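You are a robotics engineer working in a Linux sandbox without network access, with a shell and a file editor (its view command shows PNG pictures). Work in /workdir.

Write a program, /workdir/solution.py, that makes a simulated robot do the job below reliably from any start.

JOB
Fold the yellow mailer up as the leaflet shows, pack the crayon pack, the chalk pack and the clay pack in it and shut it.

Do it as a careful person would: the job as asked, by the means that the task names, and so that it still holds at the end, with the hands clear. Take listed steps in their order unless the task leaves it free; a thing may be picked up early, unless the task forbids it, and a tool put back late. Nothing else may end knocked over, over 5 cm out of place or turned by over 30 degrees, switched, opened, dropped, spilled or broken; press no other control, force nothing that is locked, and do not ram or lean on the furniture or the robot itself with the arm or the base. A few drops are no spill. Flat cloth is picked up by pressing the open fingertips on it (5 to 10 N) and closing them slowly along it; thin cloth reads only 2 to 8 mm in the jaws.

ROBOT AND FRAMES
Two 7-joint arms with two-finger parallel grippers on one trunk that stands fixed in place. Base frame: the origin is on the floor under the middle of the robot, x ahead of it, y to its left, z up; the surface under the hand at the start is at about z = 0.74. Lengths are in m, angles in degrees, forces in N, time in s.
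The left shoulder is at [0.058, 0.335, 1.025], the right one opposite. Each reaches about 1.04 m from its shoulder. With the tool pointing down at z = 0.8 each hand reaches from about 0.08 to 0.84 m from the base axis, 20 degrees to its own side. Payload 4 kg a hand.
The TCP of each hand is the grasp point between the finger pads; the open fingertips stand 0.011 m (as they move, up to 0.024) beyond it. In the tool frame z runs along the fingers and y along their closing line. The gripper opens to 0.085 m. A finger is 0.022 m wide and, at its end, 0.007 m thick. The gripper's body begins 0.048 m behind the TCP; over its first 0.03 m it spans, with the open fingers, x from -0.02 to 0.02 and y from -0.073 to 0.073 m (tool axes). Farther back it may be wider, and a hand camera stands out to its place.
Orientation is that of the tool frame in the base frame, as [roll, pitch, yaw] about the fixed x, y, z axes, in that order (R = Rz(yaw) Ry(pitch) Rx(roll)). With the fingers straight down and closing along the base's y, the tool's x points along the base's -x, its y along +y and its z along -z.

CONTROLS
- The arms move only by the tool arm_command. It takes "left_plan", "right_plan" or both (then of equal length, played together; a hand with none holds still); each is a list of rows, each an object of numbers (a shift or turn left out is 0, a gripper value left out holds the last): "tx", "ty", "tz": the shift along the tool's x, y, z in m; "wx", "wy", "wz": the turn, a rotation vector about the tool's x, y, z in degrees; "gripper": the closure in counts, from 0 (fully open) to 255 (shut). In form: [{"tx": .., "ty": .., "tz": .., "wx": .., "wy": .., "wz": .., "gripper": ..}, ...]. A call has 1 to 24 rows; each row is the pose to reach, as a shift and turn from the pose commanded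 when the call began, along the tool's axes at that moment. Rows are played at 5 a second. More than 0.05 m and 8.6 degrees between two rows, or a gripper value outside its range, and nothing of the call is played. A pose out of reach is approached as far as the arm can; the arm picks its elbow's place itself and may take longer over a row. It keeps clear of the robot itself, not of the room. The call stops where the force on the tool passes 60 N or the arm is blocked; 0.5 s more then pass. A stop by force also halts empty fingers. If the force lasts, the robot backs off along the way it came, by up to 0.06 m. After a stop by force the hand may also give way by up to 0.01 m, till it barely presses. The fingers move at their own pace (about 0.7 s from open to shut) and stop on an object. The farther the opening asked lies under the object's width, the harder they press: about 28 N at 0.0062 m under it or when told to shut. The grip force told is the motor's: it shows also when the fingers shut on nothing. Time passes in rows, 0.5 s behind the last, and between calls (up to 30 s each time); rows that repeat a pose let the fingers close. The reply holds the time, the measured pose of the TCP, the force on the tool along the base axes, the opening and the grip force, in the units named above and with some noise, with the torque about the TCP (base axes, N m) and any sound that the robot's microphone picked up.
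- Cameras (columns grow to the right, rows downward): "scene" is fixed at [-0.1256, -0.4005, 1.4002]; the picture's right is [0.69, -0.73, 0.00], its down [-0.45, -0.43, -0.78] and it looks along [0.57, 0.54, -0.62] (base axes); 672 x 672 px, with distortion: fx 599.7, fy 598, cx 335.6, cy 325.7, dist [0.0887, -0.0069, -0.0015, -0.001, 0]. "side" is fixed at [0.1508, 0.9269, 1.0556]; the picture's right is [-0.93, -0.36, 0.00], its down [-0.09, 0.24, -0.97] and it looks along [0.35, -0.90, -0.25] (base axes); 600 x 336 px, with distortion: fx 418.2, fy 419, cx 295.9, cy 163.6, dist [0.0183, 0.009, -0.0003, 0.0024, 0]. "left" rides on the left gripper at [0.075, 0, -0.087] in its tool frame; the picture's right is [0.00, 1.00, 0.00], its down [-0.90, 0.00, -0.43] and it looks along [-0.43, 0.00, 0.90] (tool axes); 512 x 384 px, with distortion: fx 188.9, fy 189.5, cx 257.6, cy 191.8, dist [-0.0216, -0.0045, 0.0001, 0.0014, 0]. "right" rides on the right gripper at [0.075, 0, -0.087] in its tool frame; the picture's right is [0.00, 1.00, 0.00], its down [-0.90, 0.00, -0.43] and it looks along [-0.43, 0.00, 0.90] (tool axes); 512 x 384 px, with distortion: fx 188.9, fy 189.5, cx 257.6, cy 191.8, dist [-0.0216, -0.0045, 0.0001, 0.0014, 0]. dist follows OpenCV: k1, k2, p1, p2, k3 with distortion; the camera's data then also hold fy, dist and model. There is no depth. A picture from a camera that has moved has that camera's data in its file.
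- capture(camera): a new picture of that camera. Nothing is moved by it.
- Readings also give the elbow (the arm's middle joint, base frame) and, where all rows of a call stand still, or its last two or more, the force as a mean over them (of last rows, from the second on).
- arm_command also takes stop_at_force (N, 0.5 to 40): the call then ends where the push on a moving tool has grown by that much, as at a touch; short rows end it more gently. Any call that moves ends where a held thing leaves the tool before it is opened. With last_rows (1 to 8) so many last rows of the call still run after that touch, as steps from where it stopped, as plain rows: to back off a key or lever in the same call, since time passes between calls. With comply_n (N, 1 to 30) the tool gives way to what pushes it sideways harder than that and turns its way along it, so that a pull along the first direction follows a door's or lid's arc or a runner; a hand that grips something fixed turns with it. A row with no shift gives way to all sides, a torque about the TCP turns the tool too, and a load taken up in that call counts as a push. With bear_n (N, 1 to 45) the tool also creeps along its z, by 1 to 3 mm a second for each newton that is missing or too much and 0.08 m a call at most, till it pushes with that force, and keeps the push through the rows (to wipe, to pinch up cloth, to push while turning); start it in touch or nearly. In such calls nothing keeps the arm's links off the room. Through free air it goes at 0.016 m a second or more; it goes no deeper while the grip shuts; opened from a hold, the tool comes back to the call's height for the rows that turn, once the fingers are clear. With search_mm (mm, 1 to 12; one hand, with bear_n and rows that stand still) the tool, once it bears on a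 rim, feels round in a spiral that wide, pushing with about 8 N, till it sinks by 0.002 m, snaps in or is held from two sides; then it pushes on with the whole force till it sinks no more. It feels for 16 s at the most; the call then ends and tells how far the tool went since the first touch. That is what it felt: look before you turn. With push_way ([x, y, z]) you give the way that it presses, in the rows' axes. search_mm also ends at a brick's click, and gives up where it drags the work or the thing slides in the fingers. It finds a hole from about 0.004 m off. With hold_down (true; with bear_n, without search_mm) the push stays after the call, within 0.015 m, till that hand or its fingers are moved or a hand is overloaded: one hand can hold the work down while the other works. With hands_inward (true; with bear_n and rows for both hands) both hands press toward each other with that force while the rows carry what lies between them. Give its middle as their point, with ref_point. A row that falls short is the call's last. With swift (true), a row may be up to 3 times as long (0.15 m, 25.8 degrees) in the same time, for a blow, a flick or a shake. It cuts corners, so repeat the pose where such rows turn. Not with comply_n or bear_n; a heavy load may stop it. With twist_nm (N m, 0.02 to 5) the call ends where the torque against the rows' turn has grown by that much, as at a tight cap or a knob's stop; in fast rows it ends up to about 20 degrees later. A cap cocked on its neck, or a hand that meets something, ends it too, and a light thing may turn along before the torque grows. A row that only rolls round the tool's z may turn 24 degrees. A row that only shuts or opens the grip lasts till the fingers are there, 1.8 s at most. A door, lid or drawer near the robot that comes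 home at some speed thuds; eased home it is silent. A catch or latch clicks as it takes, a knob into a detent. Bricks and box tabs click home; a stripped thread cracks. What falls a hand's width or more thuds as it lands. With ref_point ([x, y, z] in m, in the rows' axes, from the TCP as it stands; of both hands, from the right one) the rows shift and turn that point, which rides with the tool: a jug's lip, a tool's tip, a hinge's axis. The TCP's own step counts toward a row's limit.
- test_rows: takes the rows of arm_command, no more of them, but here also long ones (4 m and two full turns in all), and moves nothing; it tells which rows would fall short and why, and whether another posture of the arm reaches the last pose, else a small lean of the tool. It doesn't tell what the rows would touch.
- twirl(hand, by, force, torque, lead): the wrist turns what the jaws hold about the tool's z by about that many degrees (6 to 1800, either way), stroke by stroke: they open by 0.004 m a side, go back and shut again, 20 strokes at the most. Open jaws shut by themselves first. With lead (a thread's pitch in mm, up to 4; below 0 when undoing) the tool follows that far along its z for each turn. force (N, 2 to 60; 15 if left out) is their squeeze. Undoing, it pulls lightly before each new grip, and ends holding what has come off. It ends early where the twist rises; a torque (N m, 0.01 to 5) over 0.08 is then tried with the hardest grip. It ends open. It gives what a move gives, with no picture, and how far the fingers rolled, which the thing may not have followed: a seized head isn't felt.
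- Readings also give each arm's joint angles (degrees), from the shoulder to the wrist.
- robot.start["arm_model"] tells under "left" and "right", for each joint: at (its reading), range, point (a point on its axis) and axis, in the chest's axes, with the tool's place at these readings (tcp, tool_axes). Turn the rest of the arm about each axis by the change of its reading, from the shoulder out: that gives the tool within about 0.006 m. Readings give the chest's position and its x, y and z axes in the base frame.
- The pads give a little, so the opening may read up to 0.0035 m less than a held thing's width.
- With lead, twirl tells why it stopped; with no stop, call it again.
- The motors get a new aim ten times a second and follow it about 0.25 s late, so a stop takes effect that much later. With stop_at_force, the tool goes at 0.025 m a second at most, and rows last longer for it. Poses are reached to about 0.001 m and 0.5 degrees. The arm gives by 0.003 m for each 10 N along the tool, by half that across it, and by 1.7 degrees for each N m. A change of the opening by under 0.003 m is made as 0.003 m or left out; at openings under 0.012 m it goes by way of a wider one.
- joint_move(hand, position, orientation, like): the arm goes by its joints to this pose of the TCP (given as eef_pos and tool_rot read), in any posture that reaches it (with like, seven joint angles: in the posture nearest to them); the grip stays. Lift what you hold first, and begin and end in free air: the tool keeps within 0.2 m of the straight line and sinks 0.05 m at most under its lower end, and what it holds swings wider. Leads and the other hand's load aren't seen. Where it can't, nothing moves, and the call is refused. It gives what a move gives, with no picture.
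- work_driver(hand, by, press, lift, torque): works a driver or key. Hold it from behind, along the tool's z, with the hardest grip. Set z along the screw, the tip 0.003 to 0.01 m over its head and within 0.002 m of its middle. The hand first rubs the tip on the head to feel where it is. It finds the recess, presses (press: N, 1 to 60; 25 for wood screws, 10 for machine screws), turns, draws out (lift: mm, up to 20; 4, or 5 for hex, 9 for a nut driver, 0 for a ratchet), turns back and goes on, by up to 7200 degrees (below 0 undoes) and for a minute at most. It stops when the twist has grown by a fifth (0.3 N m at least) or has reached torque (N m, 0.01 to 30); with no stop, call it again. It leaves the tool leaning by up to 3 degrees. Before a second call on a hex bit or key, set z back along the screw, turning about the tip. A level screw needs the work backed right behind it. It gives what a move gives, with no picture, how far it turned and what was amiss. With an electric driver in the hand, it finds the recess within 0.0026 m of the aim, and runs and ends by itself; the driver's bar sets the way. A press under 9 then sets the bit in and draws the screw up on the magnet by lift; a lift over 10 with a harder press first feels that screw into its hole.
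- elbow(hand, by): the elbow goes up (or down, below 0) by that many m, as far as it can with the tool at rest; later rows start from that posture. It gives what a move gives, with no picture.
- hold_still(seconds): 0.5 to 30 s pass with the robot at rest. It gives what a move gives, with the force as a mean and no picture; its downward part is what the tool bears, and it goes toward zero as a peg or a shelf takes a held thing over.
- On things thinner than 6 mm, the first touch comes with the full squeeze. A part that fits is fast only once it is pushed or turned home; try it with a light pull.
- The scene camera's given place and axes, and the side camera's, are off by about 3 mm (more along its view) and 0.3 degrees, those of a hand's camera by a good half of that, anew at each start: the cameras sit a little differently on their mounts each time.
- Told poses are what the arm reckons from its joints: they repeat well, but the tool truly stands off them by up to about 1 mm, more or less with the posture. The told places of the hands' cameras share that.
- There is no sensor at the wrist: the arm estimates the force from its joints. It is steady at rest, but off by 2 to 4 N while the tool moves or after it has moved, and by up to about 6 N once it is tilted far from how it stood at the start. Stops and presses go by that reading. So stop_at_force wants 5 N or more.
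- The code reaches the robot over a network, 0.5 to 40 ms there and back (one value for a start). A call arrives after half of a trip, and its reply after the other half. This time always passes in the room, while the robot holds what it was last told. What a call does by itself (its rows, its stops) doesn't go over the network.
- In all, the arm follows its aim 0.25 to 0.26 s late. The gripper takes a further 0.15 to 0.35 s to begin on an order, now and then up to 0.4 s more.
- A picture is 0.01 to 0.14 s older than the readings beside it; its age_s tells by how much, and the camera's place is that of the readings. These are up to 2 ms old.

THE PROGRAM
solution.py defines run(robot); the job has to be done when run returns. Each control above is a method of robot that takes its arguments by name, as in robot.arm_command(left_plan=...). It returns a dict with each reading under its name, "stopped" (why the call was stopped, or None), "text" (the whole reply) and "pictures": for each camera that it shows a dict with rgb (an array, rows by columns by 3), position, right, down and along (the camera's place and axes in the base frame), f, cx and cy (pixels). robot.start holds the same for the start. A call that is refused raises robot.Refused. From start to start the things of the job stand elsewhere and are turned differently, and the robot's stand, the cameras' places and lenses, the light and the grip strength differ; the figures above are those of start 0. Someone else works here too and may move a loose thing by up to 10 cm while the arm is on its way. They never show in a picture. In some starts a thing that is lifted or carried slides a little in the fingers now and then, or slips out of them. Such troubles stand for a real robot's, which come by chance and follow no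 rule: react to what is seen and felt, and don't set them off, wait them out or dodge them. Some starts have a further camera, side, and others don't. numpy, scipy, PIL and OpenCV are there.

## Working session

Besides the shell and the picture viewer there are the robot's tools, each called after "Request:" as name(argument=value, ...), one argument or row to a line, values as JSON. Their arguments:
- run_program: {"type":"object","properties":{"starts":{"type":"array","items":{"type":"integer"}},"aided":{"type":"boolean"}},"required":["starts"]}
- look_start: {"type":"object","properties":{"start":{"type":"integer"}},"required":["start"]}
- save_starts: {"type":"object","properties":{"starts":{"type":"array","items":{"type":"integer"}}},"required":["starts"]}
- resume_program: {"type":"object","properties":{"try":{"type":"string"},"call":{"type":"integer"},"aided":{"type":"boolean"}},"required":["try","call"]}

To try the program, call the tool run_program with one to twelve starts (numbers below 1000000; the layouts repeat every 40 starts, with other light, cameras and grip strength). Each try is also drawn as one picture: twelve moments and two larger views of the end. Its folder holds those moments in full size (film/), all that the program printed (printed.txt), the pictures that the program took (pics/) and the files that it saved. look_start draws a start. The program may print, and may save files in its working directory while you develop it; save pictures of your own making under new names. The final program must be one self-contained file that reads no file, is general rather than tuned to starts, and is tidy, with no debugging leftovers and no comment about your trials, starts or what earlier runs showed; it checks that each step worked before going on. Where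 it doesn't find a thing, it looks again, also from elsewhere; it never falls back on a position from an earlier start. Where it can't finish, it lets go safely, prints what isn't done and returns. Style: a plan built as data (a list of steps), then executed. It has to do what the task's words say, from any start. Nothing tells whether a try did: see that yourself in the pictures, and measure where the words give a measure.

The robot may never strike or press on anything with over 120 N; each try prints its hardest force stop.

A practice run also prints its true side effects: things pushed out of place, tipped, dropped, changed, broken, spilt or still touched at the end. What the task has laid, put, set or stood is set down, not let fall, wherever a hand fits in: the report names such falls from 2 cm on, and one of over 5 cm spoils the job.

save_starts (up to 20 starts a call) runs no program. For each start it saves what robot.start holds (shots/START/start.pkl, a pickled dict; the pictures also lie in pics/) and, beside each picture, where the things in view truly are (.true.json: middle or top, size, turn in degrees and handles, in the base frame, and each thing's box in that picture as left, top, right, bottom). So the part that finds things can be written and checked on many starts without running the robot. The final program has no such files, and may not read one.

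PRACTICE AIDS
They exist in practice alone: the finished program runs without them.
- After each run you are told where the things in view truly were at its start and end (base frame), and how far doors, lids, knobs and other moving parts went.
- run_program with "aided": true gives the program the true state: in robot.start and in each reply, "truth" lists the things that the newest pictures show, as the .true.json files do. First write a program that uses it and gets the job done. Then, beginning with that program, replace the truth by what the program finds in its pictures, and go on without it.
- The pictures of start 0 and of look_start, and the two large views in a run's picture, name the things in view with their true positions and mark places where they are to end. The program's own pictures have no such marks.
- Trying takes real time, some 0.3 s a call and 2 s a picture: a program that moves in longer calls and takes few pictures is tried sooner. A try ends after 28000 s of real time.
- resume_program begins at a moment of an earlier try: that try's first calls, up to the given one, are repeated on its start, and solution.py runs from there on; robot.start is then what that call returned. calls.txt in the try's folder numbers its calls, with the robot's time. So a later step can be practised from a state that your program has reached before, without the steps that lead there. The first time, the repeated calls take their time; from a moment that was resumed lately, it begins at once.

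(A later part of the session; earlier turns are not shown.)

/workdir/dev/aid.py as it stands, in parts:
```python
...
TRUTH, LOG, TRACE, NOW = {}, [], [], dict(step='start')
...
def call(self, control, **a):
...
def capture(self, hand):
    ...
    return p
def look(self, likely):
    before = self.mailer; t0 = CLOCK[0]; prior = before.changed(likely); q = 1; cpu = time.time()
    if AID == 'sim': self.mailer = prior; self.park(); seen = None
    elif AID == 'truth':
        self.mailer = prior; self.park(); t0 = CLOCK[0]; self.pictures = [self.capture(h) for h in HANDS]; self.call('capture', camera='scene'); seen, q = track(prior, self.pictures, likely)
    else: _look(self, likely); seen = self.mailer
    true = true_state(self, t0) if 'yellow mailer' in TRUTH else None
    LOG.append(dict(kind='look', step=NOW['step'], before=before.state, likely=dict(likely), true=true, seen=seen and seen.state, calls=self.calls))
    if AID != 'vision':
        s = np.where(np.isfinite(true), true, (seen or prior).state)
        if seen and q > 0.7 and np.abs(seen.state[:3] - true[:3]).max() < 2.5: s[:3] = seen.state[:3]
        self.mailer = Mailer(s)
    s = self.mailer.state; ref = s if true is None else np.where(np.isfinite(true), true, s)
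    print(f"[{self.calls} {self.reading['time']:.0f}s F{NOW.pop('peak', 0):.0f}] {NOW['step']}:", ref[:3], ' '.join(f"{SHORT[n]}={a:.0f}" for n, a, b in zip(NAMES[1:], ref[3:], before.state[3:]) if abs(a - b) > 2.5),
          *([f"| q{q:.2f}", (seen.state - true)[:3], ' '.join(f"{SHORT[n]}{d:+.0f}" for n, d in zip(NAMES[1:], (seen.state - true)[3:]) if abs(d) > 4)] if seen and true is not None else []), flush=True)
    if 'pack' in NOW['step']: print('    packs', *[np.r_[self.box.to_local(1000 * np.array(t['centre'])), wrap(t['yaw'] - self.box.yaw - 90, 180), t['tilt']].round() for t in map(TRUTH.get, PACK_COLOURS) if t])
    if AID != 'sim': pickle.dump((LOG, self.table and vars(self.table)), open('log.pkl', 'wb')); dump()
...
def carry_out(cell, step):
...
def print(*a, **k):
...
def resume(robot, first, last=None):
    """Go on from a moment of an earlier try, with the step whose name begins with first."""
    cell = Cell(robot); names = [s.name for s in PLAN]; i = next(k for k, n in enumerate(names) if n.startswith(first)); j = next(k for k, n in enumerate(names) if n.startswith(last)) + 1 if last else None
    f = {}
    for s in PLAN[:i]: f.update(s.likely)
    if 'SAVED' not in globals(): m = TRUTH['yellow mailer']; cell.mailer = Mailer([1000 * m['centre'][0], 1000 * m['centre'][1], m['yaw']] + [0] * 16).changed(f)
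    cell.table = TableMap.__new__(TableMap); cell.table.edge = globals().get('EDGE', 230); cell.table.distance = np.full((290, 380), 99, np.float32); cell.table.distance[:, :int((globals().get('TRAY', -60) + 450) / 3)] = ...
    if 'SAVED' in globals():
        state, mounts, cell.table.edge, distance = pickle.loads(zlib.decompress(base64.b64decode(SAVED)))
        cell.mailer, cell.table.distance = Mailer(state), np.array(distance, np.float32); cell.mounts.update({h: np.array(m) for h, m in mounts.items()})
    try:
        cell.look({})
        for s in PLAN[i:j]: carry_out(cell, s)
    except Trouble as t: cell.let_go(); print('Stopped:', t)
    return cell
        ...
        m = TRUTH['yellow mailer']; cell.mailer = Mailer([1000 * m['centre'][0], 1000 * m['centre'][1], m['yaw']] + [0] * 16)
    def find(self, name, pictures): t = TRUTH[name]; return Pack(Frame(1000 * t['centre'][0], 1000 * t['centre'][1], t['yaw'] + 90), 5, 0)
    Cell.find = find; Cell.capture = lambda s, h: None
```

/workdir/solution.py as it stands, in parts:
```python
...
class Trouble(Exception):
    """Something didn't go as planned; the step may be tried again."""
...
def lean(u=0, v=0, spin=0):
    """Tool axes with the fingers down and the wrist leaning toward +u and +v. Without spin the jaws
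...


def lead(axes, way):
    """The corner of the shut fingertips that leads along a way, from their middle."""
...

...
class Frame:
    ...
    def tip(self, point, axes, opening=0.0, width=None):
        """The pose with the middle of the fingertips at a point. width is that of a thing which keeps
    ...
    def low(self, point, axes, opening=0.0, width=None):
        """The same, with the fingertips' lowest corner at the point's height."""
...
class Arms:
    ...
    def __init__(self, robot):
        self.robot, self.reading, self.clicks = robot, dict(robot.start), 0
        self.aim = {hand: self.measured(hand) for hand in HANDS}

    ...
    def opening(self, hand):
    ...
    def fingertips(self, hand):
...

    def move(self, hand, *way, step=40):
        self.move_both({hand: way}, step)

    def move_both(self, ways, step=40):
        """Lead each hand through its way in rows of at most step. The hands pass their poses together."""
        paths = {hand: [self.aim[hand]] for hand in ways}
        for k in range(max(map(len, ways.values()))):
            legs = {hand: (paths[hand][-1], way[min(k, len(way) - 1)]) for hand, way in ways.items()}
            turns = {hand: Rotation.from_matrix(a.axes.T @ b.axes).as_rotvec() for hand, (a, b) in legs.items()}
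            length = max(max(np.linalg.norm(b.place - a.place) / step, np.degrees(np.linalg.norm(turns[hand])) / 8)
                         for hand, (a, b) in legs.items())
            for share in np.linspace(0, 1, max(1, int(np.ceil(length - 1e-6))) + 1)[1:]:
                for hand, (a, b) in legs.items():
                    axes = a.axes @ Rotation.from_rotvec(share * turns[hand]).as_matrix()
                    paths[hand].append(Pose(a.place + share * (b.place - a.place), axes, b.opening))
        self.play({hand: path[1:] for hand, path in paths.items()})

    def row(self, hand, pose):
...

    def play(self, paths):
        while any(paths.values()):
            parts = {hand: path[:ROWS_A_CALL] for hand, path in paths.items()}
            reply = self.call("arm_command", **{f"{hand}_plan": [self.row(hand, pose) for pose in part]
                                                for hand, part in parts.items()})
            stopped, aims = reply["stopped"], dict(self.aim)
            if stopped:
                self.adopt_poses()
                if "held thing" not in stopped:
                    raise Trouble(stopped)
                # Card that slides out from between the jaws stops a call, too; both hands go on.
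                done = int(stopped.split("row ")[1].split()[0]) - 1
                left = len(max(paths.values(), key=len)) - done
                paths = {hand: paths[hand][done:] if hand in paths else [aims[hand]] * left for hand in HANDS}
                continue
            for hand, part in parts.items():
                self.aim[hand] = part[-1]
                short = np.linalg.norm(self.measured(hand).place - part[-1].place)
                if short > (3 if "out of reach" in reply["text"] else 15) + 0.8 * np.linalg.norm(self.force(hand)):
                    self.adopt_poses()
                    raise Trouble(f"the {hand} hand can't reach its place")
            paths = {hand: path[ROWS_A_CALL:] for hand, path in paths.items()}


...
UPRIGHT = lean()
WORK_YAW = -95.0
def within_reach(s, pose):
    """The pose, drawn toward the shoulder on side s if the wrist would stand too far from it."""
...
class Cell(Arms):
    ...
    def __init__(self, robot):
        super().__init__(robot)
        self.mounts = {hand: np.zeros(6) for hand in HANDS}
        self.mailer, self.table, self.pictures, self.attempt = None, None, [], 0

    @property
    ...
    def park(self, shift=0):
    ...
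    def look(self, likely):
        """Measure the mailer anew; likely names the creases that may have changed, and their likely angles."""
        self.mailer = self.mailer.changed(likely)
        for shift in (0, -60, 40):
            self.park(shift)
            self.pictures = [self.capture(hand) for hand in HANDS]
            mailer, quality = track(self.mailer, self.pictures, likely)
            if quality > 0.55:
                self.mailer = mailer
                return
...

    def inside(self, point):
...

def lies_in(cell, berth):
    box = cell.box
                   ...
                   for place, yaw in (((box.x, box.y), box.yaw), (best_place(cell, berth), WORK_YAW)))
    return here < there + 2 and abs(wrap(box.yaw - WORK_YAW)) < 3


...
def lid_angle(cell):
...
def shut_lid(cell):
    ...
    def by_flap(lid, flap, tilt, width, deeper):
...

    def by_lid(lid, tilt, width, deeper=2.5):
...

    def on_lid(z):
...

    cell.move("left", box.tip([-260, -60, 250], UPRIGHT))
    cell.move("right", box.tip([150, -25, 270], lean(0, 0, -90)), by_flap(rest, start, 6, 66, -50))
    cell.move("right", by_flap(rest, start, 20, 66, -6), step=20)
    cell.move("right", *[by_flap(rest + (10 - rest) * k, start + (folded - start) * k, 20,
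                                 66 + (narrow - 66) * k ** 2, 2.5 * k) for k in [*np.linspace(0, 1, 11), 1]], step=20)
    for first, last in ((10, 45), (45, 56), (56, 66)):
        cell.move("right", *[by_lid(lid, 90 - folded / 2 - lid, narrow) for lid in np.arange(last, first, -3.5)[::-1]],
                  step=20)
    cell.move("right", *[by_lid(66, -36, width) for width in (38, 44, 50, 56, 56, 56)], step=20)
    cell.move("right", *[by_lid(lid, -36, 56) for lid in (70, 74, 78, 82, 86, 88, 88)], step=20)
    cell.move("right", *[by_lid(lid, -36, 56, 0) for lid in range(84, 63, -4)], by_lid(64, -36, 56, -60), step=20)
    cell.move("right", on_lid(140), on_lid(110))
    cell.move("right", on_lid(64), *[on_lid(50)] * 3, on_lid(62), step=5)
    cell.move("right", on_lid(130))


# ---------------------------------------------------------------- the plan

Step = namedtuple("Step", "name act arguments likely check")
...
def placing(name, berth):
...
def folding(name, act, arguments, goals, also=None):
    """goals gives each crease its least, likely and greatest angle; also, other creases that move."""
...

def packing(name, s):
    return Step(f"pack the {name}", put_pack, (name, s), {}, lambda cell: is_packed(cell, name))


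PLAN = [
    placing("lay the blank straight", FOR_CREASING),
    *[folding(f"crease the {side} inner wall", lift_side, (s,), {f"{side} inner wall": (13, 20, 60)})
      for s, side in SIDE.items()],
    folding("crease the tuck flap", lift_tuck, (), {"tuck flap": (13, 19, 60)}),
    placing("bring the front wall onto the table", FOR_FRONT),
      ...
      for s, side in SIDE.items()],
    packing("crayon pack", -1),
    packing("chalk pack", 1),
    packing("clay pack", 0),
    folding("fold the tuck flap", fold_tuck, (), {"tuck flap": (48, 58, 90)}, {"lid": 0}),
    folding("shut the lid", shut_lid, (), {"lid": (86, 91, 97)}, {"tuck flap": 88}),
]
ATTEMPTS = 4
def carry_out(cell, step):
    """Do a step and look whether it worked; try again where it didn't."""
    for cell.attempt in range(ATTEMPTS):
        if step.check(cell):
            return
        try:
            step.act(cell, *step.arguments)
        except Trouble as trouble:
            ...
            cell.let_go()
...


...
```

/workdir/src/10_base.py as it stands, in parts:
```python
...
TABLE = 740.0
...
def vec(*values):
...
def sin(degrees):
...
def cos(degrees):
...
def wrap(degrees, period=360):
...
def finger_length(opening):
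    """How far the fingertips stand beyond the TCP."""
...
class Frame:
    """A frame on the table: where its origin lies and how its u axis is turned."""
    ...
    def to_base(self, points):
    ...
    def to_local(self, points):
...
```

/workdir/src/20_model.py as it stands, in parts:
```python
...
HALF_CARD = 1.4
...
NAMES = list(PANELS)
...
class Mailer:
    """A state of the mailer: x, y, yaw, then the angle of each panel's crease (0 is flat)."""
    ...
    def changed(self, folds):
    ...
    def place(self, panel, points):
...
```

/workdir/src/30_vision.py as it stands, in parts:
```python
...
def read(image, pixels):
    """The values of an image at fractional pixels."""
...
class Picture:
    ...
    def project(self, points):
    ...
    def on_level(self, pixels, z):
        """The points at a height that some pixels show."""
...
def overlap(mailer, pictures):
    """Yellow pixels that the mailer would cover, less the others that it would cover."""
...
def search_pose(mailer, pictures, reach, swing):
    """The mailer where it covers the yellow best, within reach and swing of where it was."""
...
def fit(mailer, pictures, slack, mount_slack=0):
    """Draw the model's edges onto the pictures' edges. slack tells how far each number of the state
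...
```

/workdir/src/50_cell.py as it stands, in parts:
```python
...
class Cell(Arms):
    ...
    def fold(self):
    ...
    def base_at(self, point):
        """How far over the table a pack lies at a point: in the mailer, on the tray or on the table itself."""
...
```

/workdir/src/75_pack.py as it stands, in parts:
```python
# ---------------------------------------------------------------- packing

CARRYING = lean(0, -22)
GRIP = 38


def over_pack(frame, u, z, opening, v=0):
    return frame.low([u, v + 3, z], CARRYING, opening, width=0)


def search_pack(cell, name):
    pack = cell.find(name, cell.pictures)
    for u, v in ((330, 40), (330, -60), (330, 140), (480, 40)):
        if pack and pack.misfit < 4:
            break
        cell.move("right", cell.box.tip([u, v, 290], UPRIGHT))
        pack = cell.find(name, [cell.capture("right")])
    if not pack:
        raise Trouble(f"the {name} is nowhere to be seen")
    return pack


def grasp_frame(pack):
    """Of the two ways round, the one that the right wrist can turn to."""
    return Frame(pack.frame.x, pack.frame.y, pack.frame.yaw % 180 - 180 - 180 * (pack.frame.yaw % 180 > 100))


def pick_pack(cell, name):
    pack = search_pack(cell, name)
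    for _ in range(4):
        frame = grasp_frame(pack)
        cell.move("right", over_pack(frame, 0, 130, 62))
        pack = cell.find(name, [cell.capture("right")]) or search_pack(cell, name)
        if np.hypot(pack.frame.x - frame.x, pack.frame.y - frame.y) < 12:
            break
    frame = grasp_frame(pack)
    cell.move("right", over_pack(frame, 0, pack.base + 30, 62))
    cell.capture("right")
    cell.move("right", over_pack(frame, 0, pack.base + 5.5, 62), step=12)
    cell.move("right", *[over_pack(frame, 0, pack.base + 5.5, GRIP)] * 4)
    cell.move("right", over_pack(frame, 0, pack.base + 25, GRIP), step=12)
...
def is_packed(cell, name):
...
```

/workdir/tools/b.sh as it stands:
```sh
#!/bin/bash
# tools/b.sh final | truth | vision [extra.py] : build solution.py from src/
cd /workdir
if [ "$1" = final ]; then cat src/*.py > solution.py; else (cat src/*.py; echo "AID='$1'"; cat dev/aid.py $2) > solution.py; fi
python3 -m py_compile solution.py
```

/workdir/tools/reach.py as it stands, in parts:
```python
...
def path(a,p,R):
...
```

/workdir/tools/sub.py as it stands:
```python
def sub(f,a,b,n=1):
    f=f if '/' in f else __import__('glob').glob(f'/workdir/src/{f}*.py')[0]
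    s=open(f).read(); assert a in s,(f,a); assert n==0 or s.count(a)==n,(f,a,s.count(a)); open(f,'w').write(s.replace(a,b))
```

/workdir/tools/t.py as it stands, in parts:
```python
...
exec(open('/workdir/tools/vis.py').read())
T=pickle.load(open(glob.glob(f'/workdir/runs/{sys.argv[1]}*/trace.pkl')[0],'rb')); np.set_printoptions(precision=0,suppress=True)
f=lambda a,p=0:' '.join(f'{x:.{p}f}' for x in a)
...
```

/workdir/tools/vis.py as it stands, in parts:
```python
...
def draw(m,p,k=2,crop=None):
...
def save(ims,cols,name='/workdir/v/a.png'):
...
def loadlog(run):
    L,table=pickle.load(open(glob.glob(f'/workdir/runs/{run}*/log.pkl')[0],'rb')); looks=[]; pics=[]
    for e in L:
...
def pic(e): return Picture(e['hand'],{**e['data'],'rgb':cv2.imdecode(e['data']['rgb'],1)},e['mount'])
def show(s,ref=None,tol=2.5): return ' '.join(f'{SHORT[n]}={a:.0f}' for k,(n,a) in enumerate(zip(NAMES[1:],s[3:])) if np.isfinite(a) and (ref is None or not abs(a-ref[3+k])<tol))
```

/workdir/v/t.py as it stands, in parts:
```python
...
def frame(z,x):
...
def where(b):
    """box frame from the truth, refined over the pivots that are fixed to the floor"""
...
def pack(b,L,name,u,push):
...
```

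View /workdir/v/a.png

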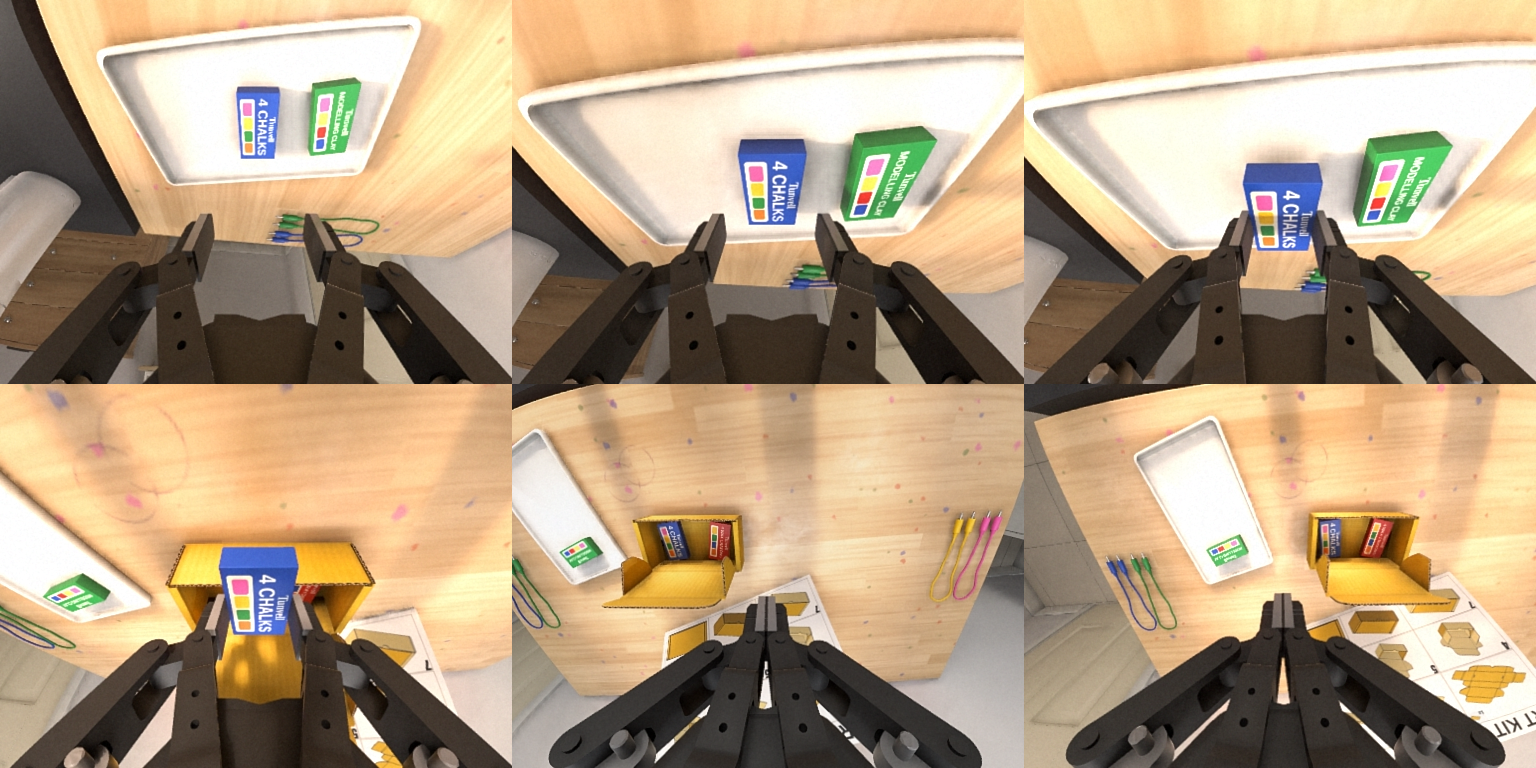

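```bash
cd /workdir; cat > v/p.py <<'E'
exec(open('/workdir/tools/vis.py').read())
L,t=loadlog('061_start2/'[:-1]+'/../061_start2') if 0 else loadlog('061_start2/.')if 0 else (None,None)
E
sed -i "s|L,table=pickle.load(open(glob.glob(f'/workdir/runs/{run}\*/log.pkl')\[0\],'rb')); looks|L,table=pickle.load(open(sorted(glob.glob(f'/workdir/runs/{run}*/log.pkl'),key=len)[0],'rb')); looks|" tools/vis.py
sed -i "s|glob.glob(f'/workdir/runs/{sys.argv\[1\]}\*/trace.pkl')\[0\]|sorted(glob.glob(f'/workdir/runs/{sys.argv[1]}*/trace.pkl'),key=len)[0]|" tools/t.py
cat > v/p.py <<'E'
exec(open('/workdir/tools/vis.py').read())
L,t=loadlog('061_start2')
for e in L[-12:]: print(e['calls'],e['true'][:3],(e['seen']-e['true'])[:3],'T',show(e['true'])[:22],'S',show(e['seen'])[:22])
e=next(e for e in L if e['calls']==369); P=[pic(p) for p in e['pics']]
tr=Mailer(np.where(np.isfinite(e['true']),e['true'],e['seen']))
ims=[]
for m in (tr,Mailer(e['seen'])):
    for p in P:
        c=p.project(m.frame.to_base([0,20,80])).astype(int); im=draw(m,p,4); ims.append(im[4*(c[1]-60):4*(c[1]+60),4*(c[0]-90):4*(c[0]+90)])
save(ims,2)
E
python3 v/p.py
```

```text
263 [442.38 217.44 -96.  ] [-0.12 -0.09 -0.39] T lid=0 tuck=22 rfe=92 r S fw=73 bw=72 lid=1 tuck
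290 [442.19 217.85 -97.  ] [-2.42  0.26 -0.08] T lid=0 tuck=22 rfe=89 r S fw=82 bw=84 lid=4 tuck
306 [441.69 217.35 -97.  ] [-2.2   1.68  0.05] T lid=0 tuck=22 rfe=89 r S fw=84 bw=86 lid=3 tuck
332 [440.   217.67 -96.  ] [-2.16  0.81 -0.44] T lid=0 tuck=22 rlw=1 ro S fw=82 bw=85 lid=4 tuck
342 [465. 136. -95.] [-2.06  0.52 -0.38] T lid=0 tuck=22 rlw=1 ro S fw=91 bw=87 lid=2 tuck
355 [464. 137. -95.] [-2.06  1.17 -0.05] T lid=-1 tuck=22 rfe=89  S fw=92 bw=86 lid=1 tuck
369 [463. 136. -95.] [-1.84 -0.64 -0.05] T lid=-1 tuck=22 rfe=89  S fw=91 bw=86 lid=2 tuck
393 [463. 136. -95.] [-1.68 -0.13 -0.33] T lid=-1 tuck=22 rfe=89  S fw=94 bw=87 lid=-0 tuc
417 [463. 136. -95.] [-1.49  0.42 -0.21] T lid=-1 tuck=22 rfe=89  S fw=95 bw=87 lid=-0 tuc
439 [463. 136. -95.] [-1.74  0.26 -0.16] T lid=-1 tuck=22 rfe=89  S fw=95 bw=87 lid=-0 tuc
448 [463. 136. -95.] [-1.58 -0.29 -0.28] T lid=1 tuck=58 rfe=89 r S fw=96 bw=89 lid=4 tuck
465 [466.67 141.33 -95.  ] [-1.46  0.09 -0.63] T lid=92 rfe=89 rlw=93 r S fw=90 bw=88 lid=76 tuc
```

View /workdir/v/a.png

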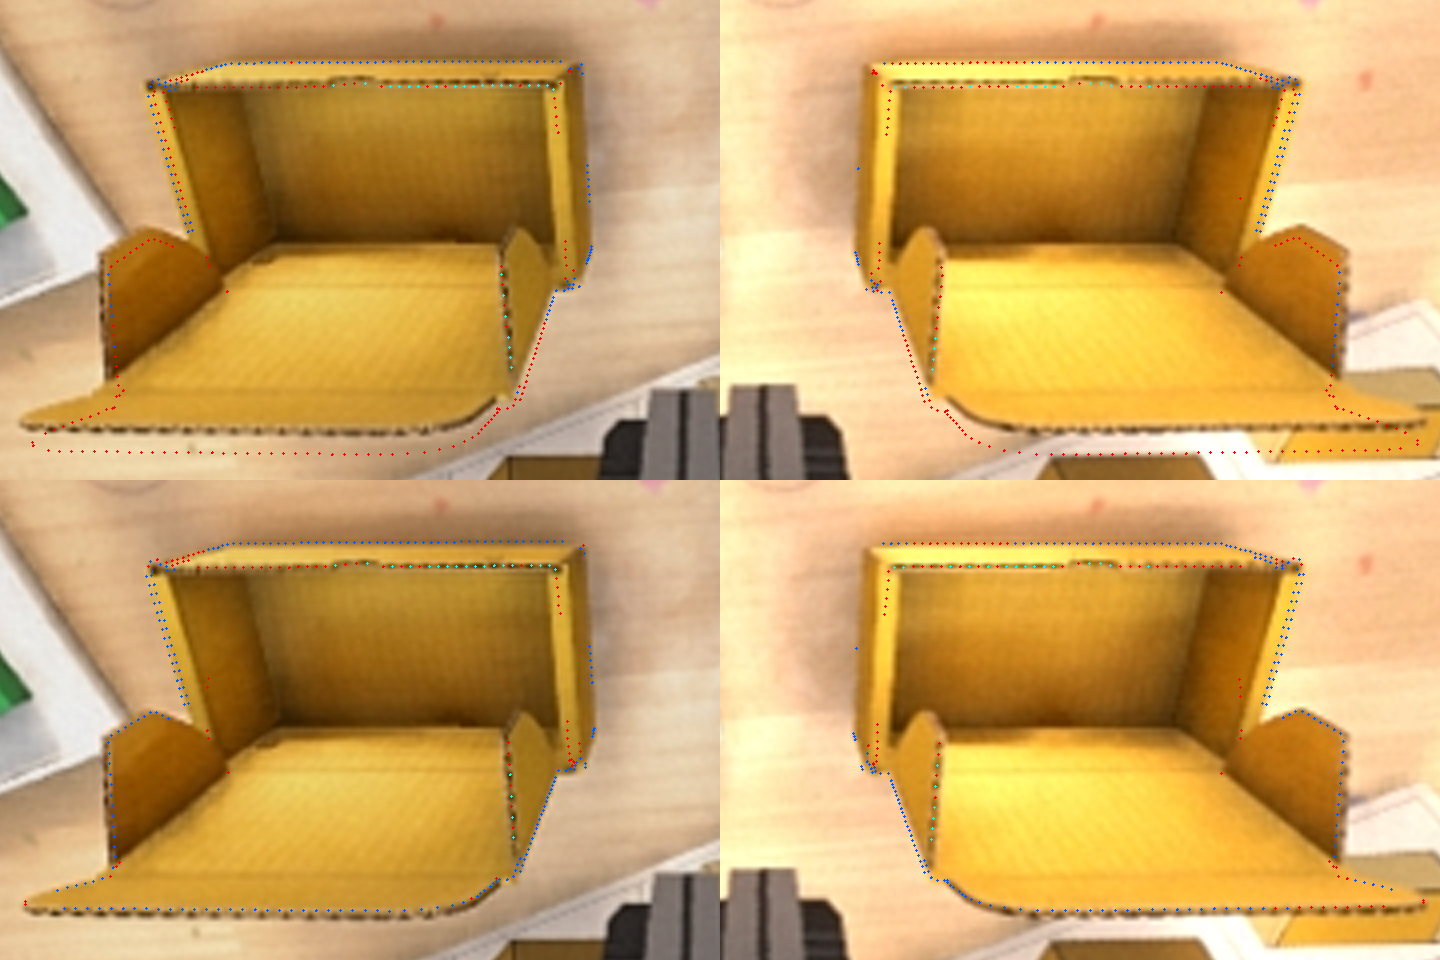

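```bash
cd /workdir; cat > v/p.py <<'E'
exec(open('/workdir/tools/vis.py').read())
ims=[]
for run,k in (('061_start2',-1),('060_start5',-1)):
    L,t=loadlog(run); e=L[k]; P=[pic(p) for p in e['pics']]; m=Mailer(e['seen']); print(e['step'],show(e['true']),'|',show(e['seen']))
    for p in P:
        c=p.project(m.frame.to_base([0,0,40])).astype(int); im=draw(m,p,4); ims.append(im[4*(c[1]-40):4*(c[1]+40),4*(c[0]-75):4*(c[0]+75)])
save(ims,2)
E
python3 v/p.py
```

```text
shut the lid lid=92 rfe=89 rlw=93 row=90 rwt=94 riw=86 lfe=89 llw=94 low=90 lwt=94 liw=85 | fw=90 bw=88 lid=76 tuck=91 rfe=89 rbe=90 rlw=94 row=87 rwt=94 riw=85 lfe=89 lbe=90 llw=94 low=88 lwt=94 liw=85
crease the front wall rbe=0 rlw=0 row=0 rwt=1 riw=18 lfe=0 lbe=0 llw=0 low=0 lwt=0 liw=17 | fw=17 bw=-0 lid=1 tuck=16 rfe=1 rbe=0 rlw=-1 row=2 rwt=-1 riw=17 lfe=1 lbe=-0 llw=-1 low=1 lwt=-0 liw=16
```

View /workdir/v/a.png

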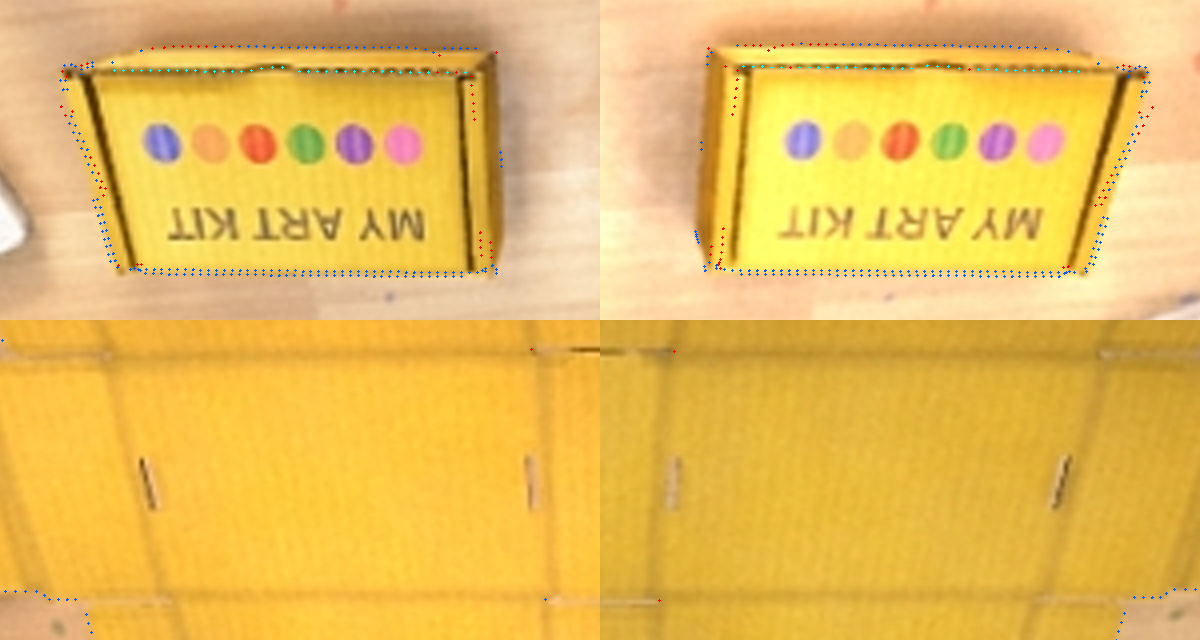

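```bash
cd /workdir; cat > src/32_track.py <<'E'
def scan_crease(mailer, pictures, name, angles):
    """The mailer with one crease at the angle that explains the pictures best."""
    likely = mailer.fold[name]
    return max((mailer.changed({name: angle}) for angle in angles),
               key=lambda model: overlap(model, pictures) - 1.5 * abs(model.fold[name] - likely))


def lid_by_print(mailer, pictures):
    """A lid that is nearly shut doesn't show in the outline. But only at its true angle does its print
    look the same in two pictures."""
    spots = np.array(list(product(range(-70, 71, 2), range(120, 192, 2), [-HALF_CARD])), float)

    def likeness(model):
        points = model.place(NAMES.index("lid"), spots)
        colours = [np.log(read(picture.rgb, picture.project(points))) for picture in pictures]
        return np.corrcoef([(colour - colour.mean(0)).ravel() for colour in colours])[0, 1]

    best = max((mailer.changed({"lid": angle}) for angle in range(40, 105)), key=likeness)
    return best if likeness(best) > 0.7 else mailer.changed({"lid": min(mailer.fold["lid"], 80)})


def track(mailer, pictures, changed):
    """Follow the mailer from its likely state to the one in the pictures."""
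    slack = vec(10, 10, 5, *[12 if name in changed else 4 for name in NAMES[1:]])
    results = []
    for reach, swing in ((20, 6), (140, 42)):
        model = search_pose(mailer, pictures, reach, swing)
        for name in NAMES:
            if name in changed:
                model = scan_crease(model, pictures, name, range(0, 120, 3))
        results.append(fit(model, pictures, slack))
        if results[-1][1] > 0.75:
            break
    model, quality = max(results, key=lambda result: result[1])
    return lid_by_print(model, pictures) if model.fold["lid"] > 55 else model, quality
E
cat > v/p.py <<'E'
exec(open('/workdir/tools/vis.py').read())
for run in ('061_start2','059_start5'):
    L,t=loadlog(run)
    for e in L:
      if e['step'].startswith('shut'):
        P=[pic(p) for p in e['pics'][-2:]]; m,q=track(Mailer(e['before']).changed(e['likely']),P,e['likely'])
        spots = np.array(list(product(range(-70, 71, 2), range(120, 192, 2), [-HALF_CARD])), float)
        def likeness(model):
            points = model.place(NAMES.index("lid"), spots)
            colours = [np.log(read(picture.rgb, picture.project(points))) for picture in P]
            return np.corrcoef([(colour - colour.mean(0)).ravel() for colour in colours])[0, 1]
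        print(run,show(e['true'])[:30],'|',show(e['seen'])[:28],'|',show(m.state)[:28],round(q,2),(m.state-e['true'])[:3],np.array([likeness(m.changed({'lid':m.fold['lid']+d})) for d in (-20,-10,-5,-2,0,2,5,10)]))
E
python3 v/p.py
```

```text
061_start2 lid=92 rfe=89 rlw=93 row=90 rw | fw=90 bw=88 lid=76 tuck=91 r | fw=90 bw=88 lid=94 tuck=91 r 0.85 [-1.46  0.09 -0.63] [0.14 0.44 0.77 0.94 0.97 0.91 0.74 0.49]
059_start5 lid=79 rfe=89 rlw=93 row=90 rw | fw=78 bw=90 lid=75 tuck=91 r | fw=78 bw=90 lid=78 tuck=91 r 0.84 [ 1.4   0.65 -0.1 ] [0.37 0.33 0.65 0.88 0.97 0.93 0.76 0.47]
059_start5 lid=78 rfe=89 rlw=93 row=90 rw | fw=82 bw=88 lid=102 tuck=87  | fw=82 bw=88 lid=80 tuck=87 r 0.9 [-0.67 -0.49  0.14] [0.36 0.35 0.69 0.92 0.96 0.9  0.71 0.45]
059_start5 lid=79 rfe=89 rbe=89 rlw=93 ro | fw=84 bw=88 lid=77 tuck=94 r | fw=84 bw=88 lid=79 tuck=94 r 0.86 [ 0.06 -0.54  0.29] [0.36 0.32 0.64 0.88 0.97 0.94 0.76 0.48]
```

```bash
cd /workdir; cat > src/36_packs.py <<'E'
# Each pack's colour: its strongest channel, and by what factor that passes the other two.
PACK_COLOURS = {"crayon pack": (0, 1.9), "chalk pack": (2, 1.3), "clay pack": (1, 1.25)}
PACK_LENGTH, PACK_WIDTH, PACK_HEIGHT = 78.0, 42.0, 17.0
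PACK_CORNERS = np.array(list(product((-0.5, 0.5), (-0.5, 0.5), (0, 1)))) * (PACK_WIDTH, PACK_LENGTH, PACK_HEIGHT)
ALL_ROUND = np.array([(cos(angle), sin(angle)) for angle in range(0, 360, 15)]).T
Pack = namedtuple("Pack", "frame base misfit")


def colour_patches(picture, name):
    """The hulls of the patches in a pack's colour, largest first."""
    channel, factor = PACK_COLOURS[name]
    others = np.delete(picture.rgb, channel, 2).max(2)
    mask = (picture.rgb[..., channel] > np.maximum(factor * others, others + 12)).astype(np.uint8)
    contours = cv2.findContours(mask, cv2.RETR_EXTERNAL, cv2.CHAIN_APPROX_SIMPLE)[0]
    return [cv2.convexHull(contour)[:, 0].astype(float)
            for contour in sorted(contours, key=cv2.contourArea, reverse=True)[:5] if cv2.contourArea(contour) > 60]


def fit_corners(picture, hull, corners, first):
    """The numbers for which corners(numbers) fill a hull best, and by how much they still miss it."""
    extent = (hull @ ALL_ROUND).max(0) + 0.4
    result = least_squares(lambda numbers: (picture.project(corners(numbers)) @ ALL_ROUND).max(0) - extent,
                           first, loss="soft_l1")
    pixel_size = np.linalg.norm(corners(result.x).mean(0) - picture.eye) / picture.data["f"]
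    return result.x, pixel_size * np.sqrt(np.mean(result.fun ** 2))


def find_pack(name, pictures, base_at):
    """The best fit of a pack lying flat, its length along v, to a patch of its colour; None if there is
    no such patch. base_at tells how far over the table a pack would lie at a place."""
    packs = []
    for picture in pictures:
        for hull in colour_patches(picture, name):
            top = picture.on_level(hull, TABLE + PACK_HEIGHT)
            centre, sides, angle = cv2.minAreaRect(top[:, :2].astype(np.float32))
            if 25 < min(sides) < 75 and 55 < max(sides) < 115:
                base = base_at(vec(*centre, TABLE))
                pose, misfit = fit_corners(picture, hull, lambda pose: Frame(*pose).to_base(PACK_CORNERS + base * Z),
                                           [*centre, angle + 90 * (sides[0] > sides[1])])
                packs.append(Pack(Frame(*pose), base, misfit))
    return min(packs, key=lambda pack: pack.misfit, default=None)


E
cat > v/p.py <<'E'
exec(''.join(open(f).read() for f in ['/workdir/tools/vis.py']))
for run in ('061_start2','059_start5'):
    L,t=loadlog(run)
    for e in L:
      if e['step'].startswith('pack'):
        B=Frame(*e['true'][:3]); name=e['step'][9:]
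        base=lambda p:2.8 if abs(B.to_local(p)[0])<86 and abs(B.to_local(p)[1])<48 else 5
        s=''
        for k,pe in enumerate(e['pics']):
            p=pic(pe); tr=pe['packs'][name]; r=find_pack(name,[p],base)
            s+=f" |{k}{pe['hand'][0]} "+(f"{np.r_[(r.frame.origin-1000*np.array(tr['centre']))[:2]@B.axes[:2,:2],wrap(r.frame.yaw-tr['yaw']-90,180)].round().astype(int)} m{r.misfit:.1f}" if r else 'None')
            if k==len(e['pics'])-3:
                pl,ax,o=pe['tcp']; tip=B.to_local(pl+finger_length(0)*ax[:,2]); nom=tip-vec(0,3,4.1+5.5)
                x,m=fit_corners(p,colour_patches(p,name)[0],lambda n:B.to_base(PACK_CORNERS+nom+vec(0,*n)),[0,0]); s+=f" held{x.round(1)} m{m:.1f} true{(B.to_local(1000*np.array(tr['centre']))-nom-8.5*Z).round(1)}"
        print(name[:4],s)
E
python3 v/p.py
```

```text
cray  |0r [ 2 -1 -1] m1.4 |1r [2 0 0] m0.6 |2r None |3r None held[-0.5  0.2] m1.4 true[-0.  -1.  -0.4] |4l [-3  2  7] m3.9 |5r [ 3  3 -9] m5.6
chal  |0r [2 0 0] m1.3 |1r [ 2  0 -1] m0.6 |2r None |3r None held[ 0.7 -2.3] m0.4 true[-0.1 -1.5 -1.2] |4l [ 4  1 -6] m10.3 |5r None
clay  |0r [2 0 0] m1.3 |1r [ 2 -1 -1] m0.7 |2r None |3r None held[ 0.9 -2.7] m0.7 true[ 0.3 -1.8 -0.4] |4l [ 2  1 -3] m6.8 |5r [-8  0 16] m7.6
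cray  |0r [2 1 2] m2.9 |1r [1 1 1] m1.3 |2r [1 1 0] m0.5 |3r None |4r None held[-0.1  1.2] m0.5 true[-0.4 -1.4  0.8] |5l [0 3 0] m1.1 |6r [-3  5  0] m1.0
chal  |0r [1 0 1] m1.1 |1r [1 0 0] m0.4 |2r None |3r None held[1.5 0. ] m1.1 true[-0.4 -0.6  0.4] |4l [ 3  3 -4] m6.5 |5r None
clay  |0r [1 0 0] m0.9 |1r [1 1 0] m0.3 |2r [163  48  65] m6.5 |3r None held[0.9 0.1] m0.5 true[-0.2 -1.8  1. ] |4l [ 3  3 -3] m3.8 |5r [-4  4  2] m3.6
```

```bash
cd /workdir; python3 - <<'E'
exec(open('tools/sub.py').read())
sub('36','''def find_pack(name, pictures, base_at):
    """The best fit of a pack lying flat, its length along v, to a patch of its colour; None if there is
    no such patch. base_at tells how far over the table a pack would lie at a place."""''','''def find_packs(name, pictures, base_at):
    """A pack lying flat, its length along v, fitted to each patch of its colour; the best fit comes first.
    base_at tells how far over the table a pack would lie at a place."""''')
sub('36',"if 25 < min(sides) < 75 and 55 < max(sides) < 115:","if 20 < min(sides) < 75 and 45 < max(sides) < 115:")
sub('36',"    return min(packs, key=lambda pack: pack.misfit, default=None)","    return sorted(packs, key=lambda pack: pack.misfit)")
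sub('40',"        self.robot, self.reading, self.clicks = robot, dict(robot.start), 0\n","        self.robot, self.reading, self.clicks, self.carrying = robot, dict(robot.start), 0, False\n")
sub('40','''    def move(self, hand, *way, step=40):
        self.move_both({hand: way}, step)

    def move_both(self, ways, step=40):''','''    def move(self, hand, *way, step=40, **options):
        self.move_both({hand: way}, step, **options)

    def move_both(self, ways, step=40, **options):''')
sub('40',"self.play({hand: path[1:] for hand, path in paths.items()})","self.play({hand: path[1:] for hand, path in paths.items()}, options)")
sub('40',"def play(self, paths):","def play(self, paths, options):")
sub('40','''            reply = self.call("arm_command", **{f"{hand}_plan": [self.row(hand, pose) for pose in part]
                                                for hand, part in parts.items()})
''','''            plans = {f"{hand}_plan": [self.row(hand, pose) for pose in part] for hand, part in parts.items()}
            reply = self.call("arm_command", **plans, **options)
''')
sub('40','''                if "held thing" not in stopped:
                    raise Trouble(stopped)
''','''                if "stop_at_force" in options and "held thing" not in stopped:
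                    return
                if self.carrying or "held thing" not in stopped:
                    raise Trouble(stopped)
''')
sub('50','''        self.mailer, self.table, self.pictures, self.attempt = None, None, [], 0
''','''        self.mailer = self.table = self.berth = self.contents = None
        self.pictures, self.attempt = [], 0
''')
sub('50','''        self.mailer = self.mailer.changed(likely)
        for shift''','''        self.mailer, self.contents = self.mailer.changed(likely), None
        for shift''')
sub('50','''    def find(self, name, pictures):
        return find_pack(name, pictures, self.base_at)
''','''    def find(self, name, pictures):
        return find_packs(name, pictures, self.base_at)
''')
sub('60','''def lies_in(cell, berth):''','''def lies_in(cell, berth, leeway=1):''')
sub('60',"return here < there + 2 and abs(wrap(box.yaw - WORK_YAW)) < 3","return here < there + 2 * leeway and abs(wrap(box.yaw - WORK_YAW)) < 2 + leeway")
sub('80','''    cell.move("left", box.tip([-260, -60, 250], UPRIGHT))
    cell.move("right", box.tip([150, -25, 270], lean(0, 0, -90)), by_flap(rest, start, 6, 66, -50))
    cell.move("right", by_flap(rest, start, 20, 66, -6), step=20)
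    cell.move("right", *[by_flap(rest + (10 - rest) * k, start + (folded - start) * k, 20,
                                 66 + (narrow - 66) * k ** 2, 2.5 * k) for k in [*np.linspace(0, 1, 11), 1]], step=20)
    for first, last in ((10, 45), (45, 56), (56, 66)):
        cell.move("right", *[by_lid(lid, 90 - folded / 2 - lid, narrow) for lid in np.arange(last, first, -3.5)[::-1]],
                  step=20)
    cell.move("right", *[by_lid(66, -36, width) for width in (38, 44, 50, 56, 56, 56)], step=20)
    cell.move("right", *[by_lid(lid, -36, 56) for lid in (70, 74, 78, 82, 86, 88, 88)], step=20)
    cell.move("right", *[by_lid(lid, -36, 56, 0) for lid in range(84, 63, -4)], by_lid(64, -36, 56, -60), step=20)
    cell.move("right", on_lid(140), on_lid(110))
''','''    cell.move("left", box.tip([-260, -60, 250], UPRIGHT))
    cell.move("right", box.tip([150, -25, 270], lean(0, 0, -90)))
    if rest < 62:
        grasp = np.clip(rest, 10, 44)
        tilt = 90 - folded / 2 - grasp
        cell.move("right", by_flap(rest, start, min(tilt, 6), 66, -50))
        cell.move("right", by_flap(rest, start, tilt, 66, -6), step=20)
        cell.move("right", *[by_flap(rest + (grasp - rest) * k, start + (folded - start) * k, tilt,
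                                     66 + (narrow - 66) * k ** 2, 2.5 * k) for k in [*np.linspace(0, 1, 11), 1]], step=20)
        for first, last in ((grasp, 45), (45, 56), (56, 66)):
            cell.move("right", *[by_lid(lid, 90 - folded / 2 - lid, narrow) for lid in np.arange(last, first, -3.5)[::-1]],
                      step=20)
        cell.move("right", *[by_lid(66, -36, width) for width in (38, 44, 50, 56, 56, 56)], step=20)
        cell.move("right", *[by_lid(lid, -36, 56) for lid in (70, 74, 78, 82, 86, 88, 88)], step=20)
        cell.move("right", *[by_lid(lid, -36, 56, 0) for lid in range(84, 63, -4)], by_lid(64, -36, 56, -60), step=20)
    cell.move("right", on_lid(140), on_lid(110))
''')
open('src/75_pack.py','w').write('''# ---------------------------------------------------------------- packing

CARRYING = lean(0, -22)
GRIP, GRIP_HEIGHT, TOUCH = 38, 5.5, 10
SIDE_PLACE = 49


def over_pack(frame, u, z, opening, v=0):
    return frame.low([u, v + 3, z], CARRYING, opening, width=0)


def grip_height(cell):
    return cell.fingertips("right")[2] + lead(CARRYING, -Z)[2] - TABLE


def holds_pack(cell):
    return GRIP + 1.5 < cell.opening("right") < PACK_WIDTH + 4


def contents(cell):
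    """Where along u each pack in the mailer lies, seen from right above it."""
    if cell.contents is None:
        cell.move_both({"left": [cell.box.tip([-220, -25, 290], UPRIGHT)], "right": [cell.box.tip([0, -30, 170], UPRIGHT)]})
        picture = cell.capture("right")
        cell.move("right", cell.box.tip([40, -40, 260], UPRIGHT))
        cell.contents = {name: cell.box.to_local(pack.frame.origin)[0] for name in PACK_COLOURS
                         for pack in cell.find(name, [picture])[::-1] if cell.inside(pack.frame.origin)}
    return cell.contents


def search_pack(cell, name):
    """A pack outside the mailer, in the newest pictures or else in new ones from other places."""
    def candidates(pictures):
        return [pack for pack in cell.find(name, pictures) if not cell.inside(pack.frame.origin)]

    packs = candidates(cell.pictures)
    for u, v in ((300, 20), (300, -100), (300, 120), (460, 20), (120, -130)):
        if any(pack.misfit < 3.5 for pack in packs):
            break
        cell.move("right", within_reach(1, cell.box.tip([u, v, 290], UPRIGHT)))
        packs += candidates([cell.capture("right")])
    if not packs:
        raise Trouble(f"the {name} is nowhere to be seen")
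    return min(packs, key=lambda pack: pack.misfit)


def pick_pack(cell, name):
    """Come down on a pack in stages, looking again at each, and lift it. Returns where it lay."""
    pack, stages = search_pack(cell, name), [130, 30]
    for _ in range(8):
        # Of the two ways round, the one that the right wrist can turn to.
        frame = Frame(pack.frame.x, pack.frame.y, (pack.frame.yaw + 260) % 180 - 260)
        if not stages:
            break
        cell.move("right", over_pack(frame, 0, pack.base + stages.pop(0), 62))
        seen = cell.find(name, [cell.capture("right")])
        if seen and np.linalg.norm(seen[0].frame.origin - frame.origin) < 12:
            pack = seen[0]
        else:
            cell.move("right", over_pack(frame, 0, 230, 62))
            cell.pictures, stages = [cell.capture("right")], [130, 30]
            pack = search_pack(cell, name)
    z = pack.base + GRIP_HEIGHT
    cell.move("right", over_pack(frame, 0, pack.base + 24, 62))
    cell.move("right", over_pack(frame, 0, z, 62), step=6, stop_at_force=TOUCH)
    if grip_height(cell) > z + 4:
        raise Trouble(f"the fingers don't get down beside the {name}")
    cell.move("right", *[over_pack(frame, 0, z, GRIP)] * 4)
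    cell.move("right", over_pack(frame, 0, z + 14, GRIP), step=7)
    if not holds_pack(cell):
        raise Trouble(f"the {name} isn't between the jaws")
    return frame


def set_down(cell, frame, u, z, v=0):
    """Lower the pack till the fingers are at a height or it touches, and let it go."""
    cell.move("right", over_pack(frame, u, z, GRIP, v), step=6, stop_at_force=TOUCH)
    z = max(z, grip_height(cell))
    if z > 40:
        raise Trouble("the pack has met something on its way down")
    cell.carrying = False
    cell.move("right", *[over_pack(frame, u, z, 48, v)] * 3)
    cell.move("right", over_pack(frame, u, z + 22, 48, v), step=12)


def lay_in(cell, name):
    """The first two packs are set down near the middle, where the jaws have room; the last is let go
    just above the floor, between the others."""
    box, others = cell.box, list(cell.contents.values())
    if len(others) < 2:
        u, z = -21 * np.sign(others[0]) if others else -21, 2 * HALF_CARD + GRIP_HEIGHT + 0.5
    else:
        u, z = np.clip(np.mean(others), -10, 10), 2 * HALF_CARD + PACK_HEIGHT + 0.7
    cell.move("right", over_pack(box, u / 2, 85, GRIP, -70))
    picture = cell.capture("right")
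    patches = colour_patches(picture, name)
    if not (patches and holds_pack(cell)):
        raise Trouble(f"the {name} has slipped out")
    unslid = PACK_CORNERS + (u / 2, -70, 85 - GRIP_HEIGHT)
    slid, _ = fit_corners(picture, patches[0], lambda slid: box.to_base(unslid + (0, *slid)), [0, 0])
    v = -np.clip(slid[0], -10, 10)
    cell.move("right", over_pack(box, u / 2, 80, GRIP, v))
    cell.move("right", over_pack(box, u / 2, 50, GRIP, v), over_pack(box, u, 30, GRIP, v), step=6, stop_at_force=TOUCH)
    set_down(cell, box, u, z, v)
    cell.move("right", over_pack(box, 0, 75, 48), over_pack(box, 0, 110, 48, -50))


def put_pack(cell, name):
    """Carry a pack into the mailer; one that can't get in goes back to where it lay."""
    frame = pick_pack(cell, name)
    cell.carrying = True
    try:
        cell.move("right", over_pack(frame, 0, 90, GRIP), over_pack(cell.box, 170, 90, GRIP, -70))
        lay_in(cell, name)
    except Trouble:
        if cell.carrying and holds_pack(cell):
            here = cell.aim["right"]
            cell.move("right", here._replace(place=vec(*here.place[:2], TABLE + 125)),
                      over_pack(cell.box, 170, 100, GRIP, -70), over_pack(frame, 0, 100, GRIP), over_pack(frame, 0, 35, GRIP))
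            set_down(cell, frame, 0, cell.base_at(frame.origin) + GRIP_HEIGHT)
        raise
    finally:
        cell.carrying = False


def own_side(cell, name):
    """The side on which a pack lies, seen from the other packs or else from the middle."""
    places = contents(cell)
    others = [u for other, u in places.items() if other != name]
    return 1 if places.get(name, 0) > np.mean(others or [0]) else -1


def lies_aside(cell, name):
    return own_side(cell, name) * contents(cell).get(name, 0) > SIDE_PLACE - 4.5


def push_aside(cell, name):
    """Push a pack toward its side, but not so far that the lid's wing would come down on it."""
    box, s = cell.box, own_side(cell, name)
    start, end = contents(cell).get(name, 21 * s) - 35 * s, (SIDE_PLACE - 33) * s
    cell.move("right", over_pack(box, 0, 130, 0, -30), over_pack(box, start / 2, 75, 0), over_pack(box, start, 28, 0, 2))
    cell.move("right", over_pack(box, start, 6, 0, 2), step=6, stop_at_force=TOUCH)
    if grip_height(cell) > 11:
        raise Trouble(f"the fingers don't get down beside the {name}")
    cell.move("right", *[over_pack(box, end, 6, 0, 2)] * 2, over_pack(box, end - 14 * s, 8, 0, 2), step=10)
    cell.move("right", over_pack(box, 0, 75, 0), over_pack(box, 0, 110, 0, -50))


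''')
sub('90','''def packing(name, s):
    return Step(f"pack the {name}", put_pack, (name, s), {}, lambda cell: is_packed(cell, name))
''','''def packing(name):
    return Step(f"pack the {name}", put_pack, (name,), {}, lambda cell: name in contents(cell))


def pushing(name):
    return Step(f"push the {name} aside", push_aside, (name,), {}, lambda cell: lies_aside(cell, name))
''')
sub('90','''    packing("crayon pack", -1),
    packing("chalk pack", 1),
    packing("clay pack", 0),
''','''    packing("crayon pack"),
    pushing("crayon pack"),
    packing("chalk pack"),
    pushing("chalk pack"),
    packing("clay pack"),
''')
sub('90','''    folding("shut the lid", shut_lid, (), {"lid": (86, 91, 97)}, {"tuck flap": 88}),''','''    Step("shut the lid", shut_lid, (), {"lid": 91, "tuck flap": 88}, lambda cell: lid_angle(cell) > 86),''')
sub('90','''    for cell.attempt in range(ATTEMPTS):
        if step.check(cell):
            return
        try:
''','''    if step.act is drag:
        cell.berth, = step.arguments
    for attempt in range(ATTEMPTS):
        if step.act is not drag and not lies_in(cell, cell.berth, leeway=5):
            carry_out(cell, placing("bring the mailer back", cell.berth))
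        if step.check(cell):
            return
        cell.attempt = attempt
        try:
''')
sub('dev/aid.py',"self.mailer = prior; self.park(); t0","self.mailer = prior; self.contents = None; self.park(); t0")
sub('dev/aid.py',"    if 'pack' in NOW['step']: print(","    if 'e pack' in NOW['step'][6:] or 'k pack' in NOW['step'] or 'n pack' in NOW['step'] or 'y pack' in NOW['step']: print(")
sub('dev/aid.py',"    for s in PLAN[:i]: f.update(s.likely)\n","    for s in PLAN[:i]: f.update(s.likely); cell.berth = s.arguments[0] if s.act is drag else cell.berth\n")
sub('dev/aid.py',"return Pack(Frame(1000 * t['centre'][0], 1000 * t['centre'][1], t['yaw'] + 90), 5, 0)","return [Pack(Frame(1000 * t['centre'][0], 1000 * t['centre'][1], t['yaw'] + 90), 5, 0)]")
open('dev/aid.py','a').write('''_contents = contents
def contents(cell):
    new = cell.contents is None; r = _contents(cell)
    if new: print('    in box', {k[:3]: round(v) for k, v in r.items()})
    return r
''')
E
tools/b.sh vision; python3 -m pyflakes solution.py 2>&1 | head
```

```text
python3.13: No module named pyflakes
```

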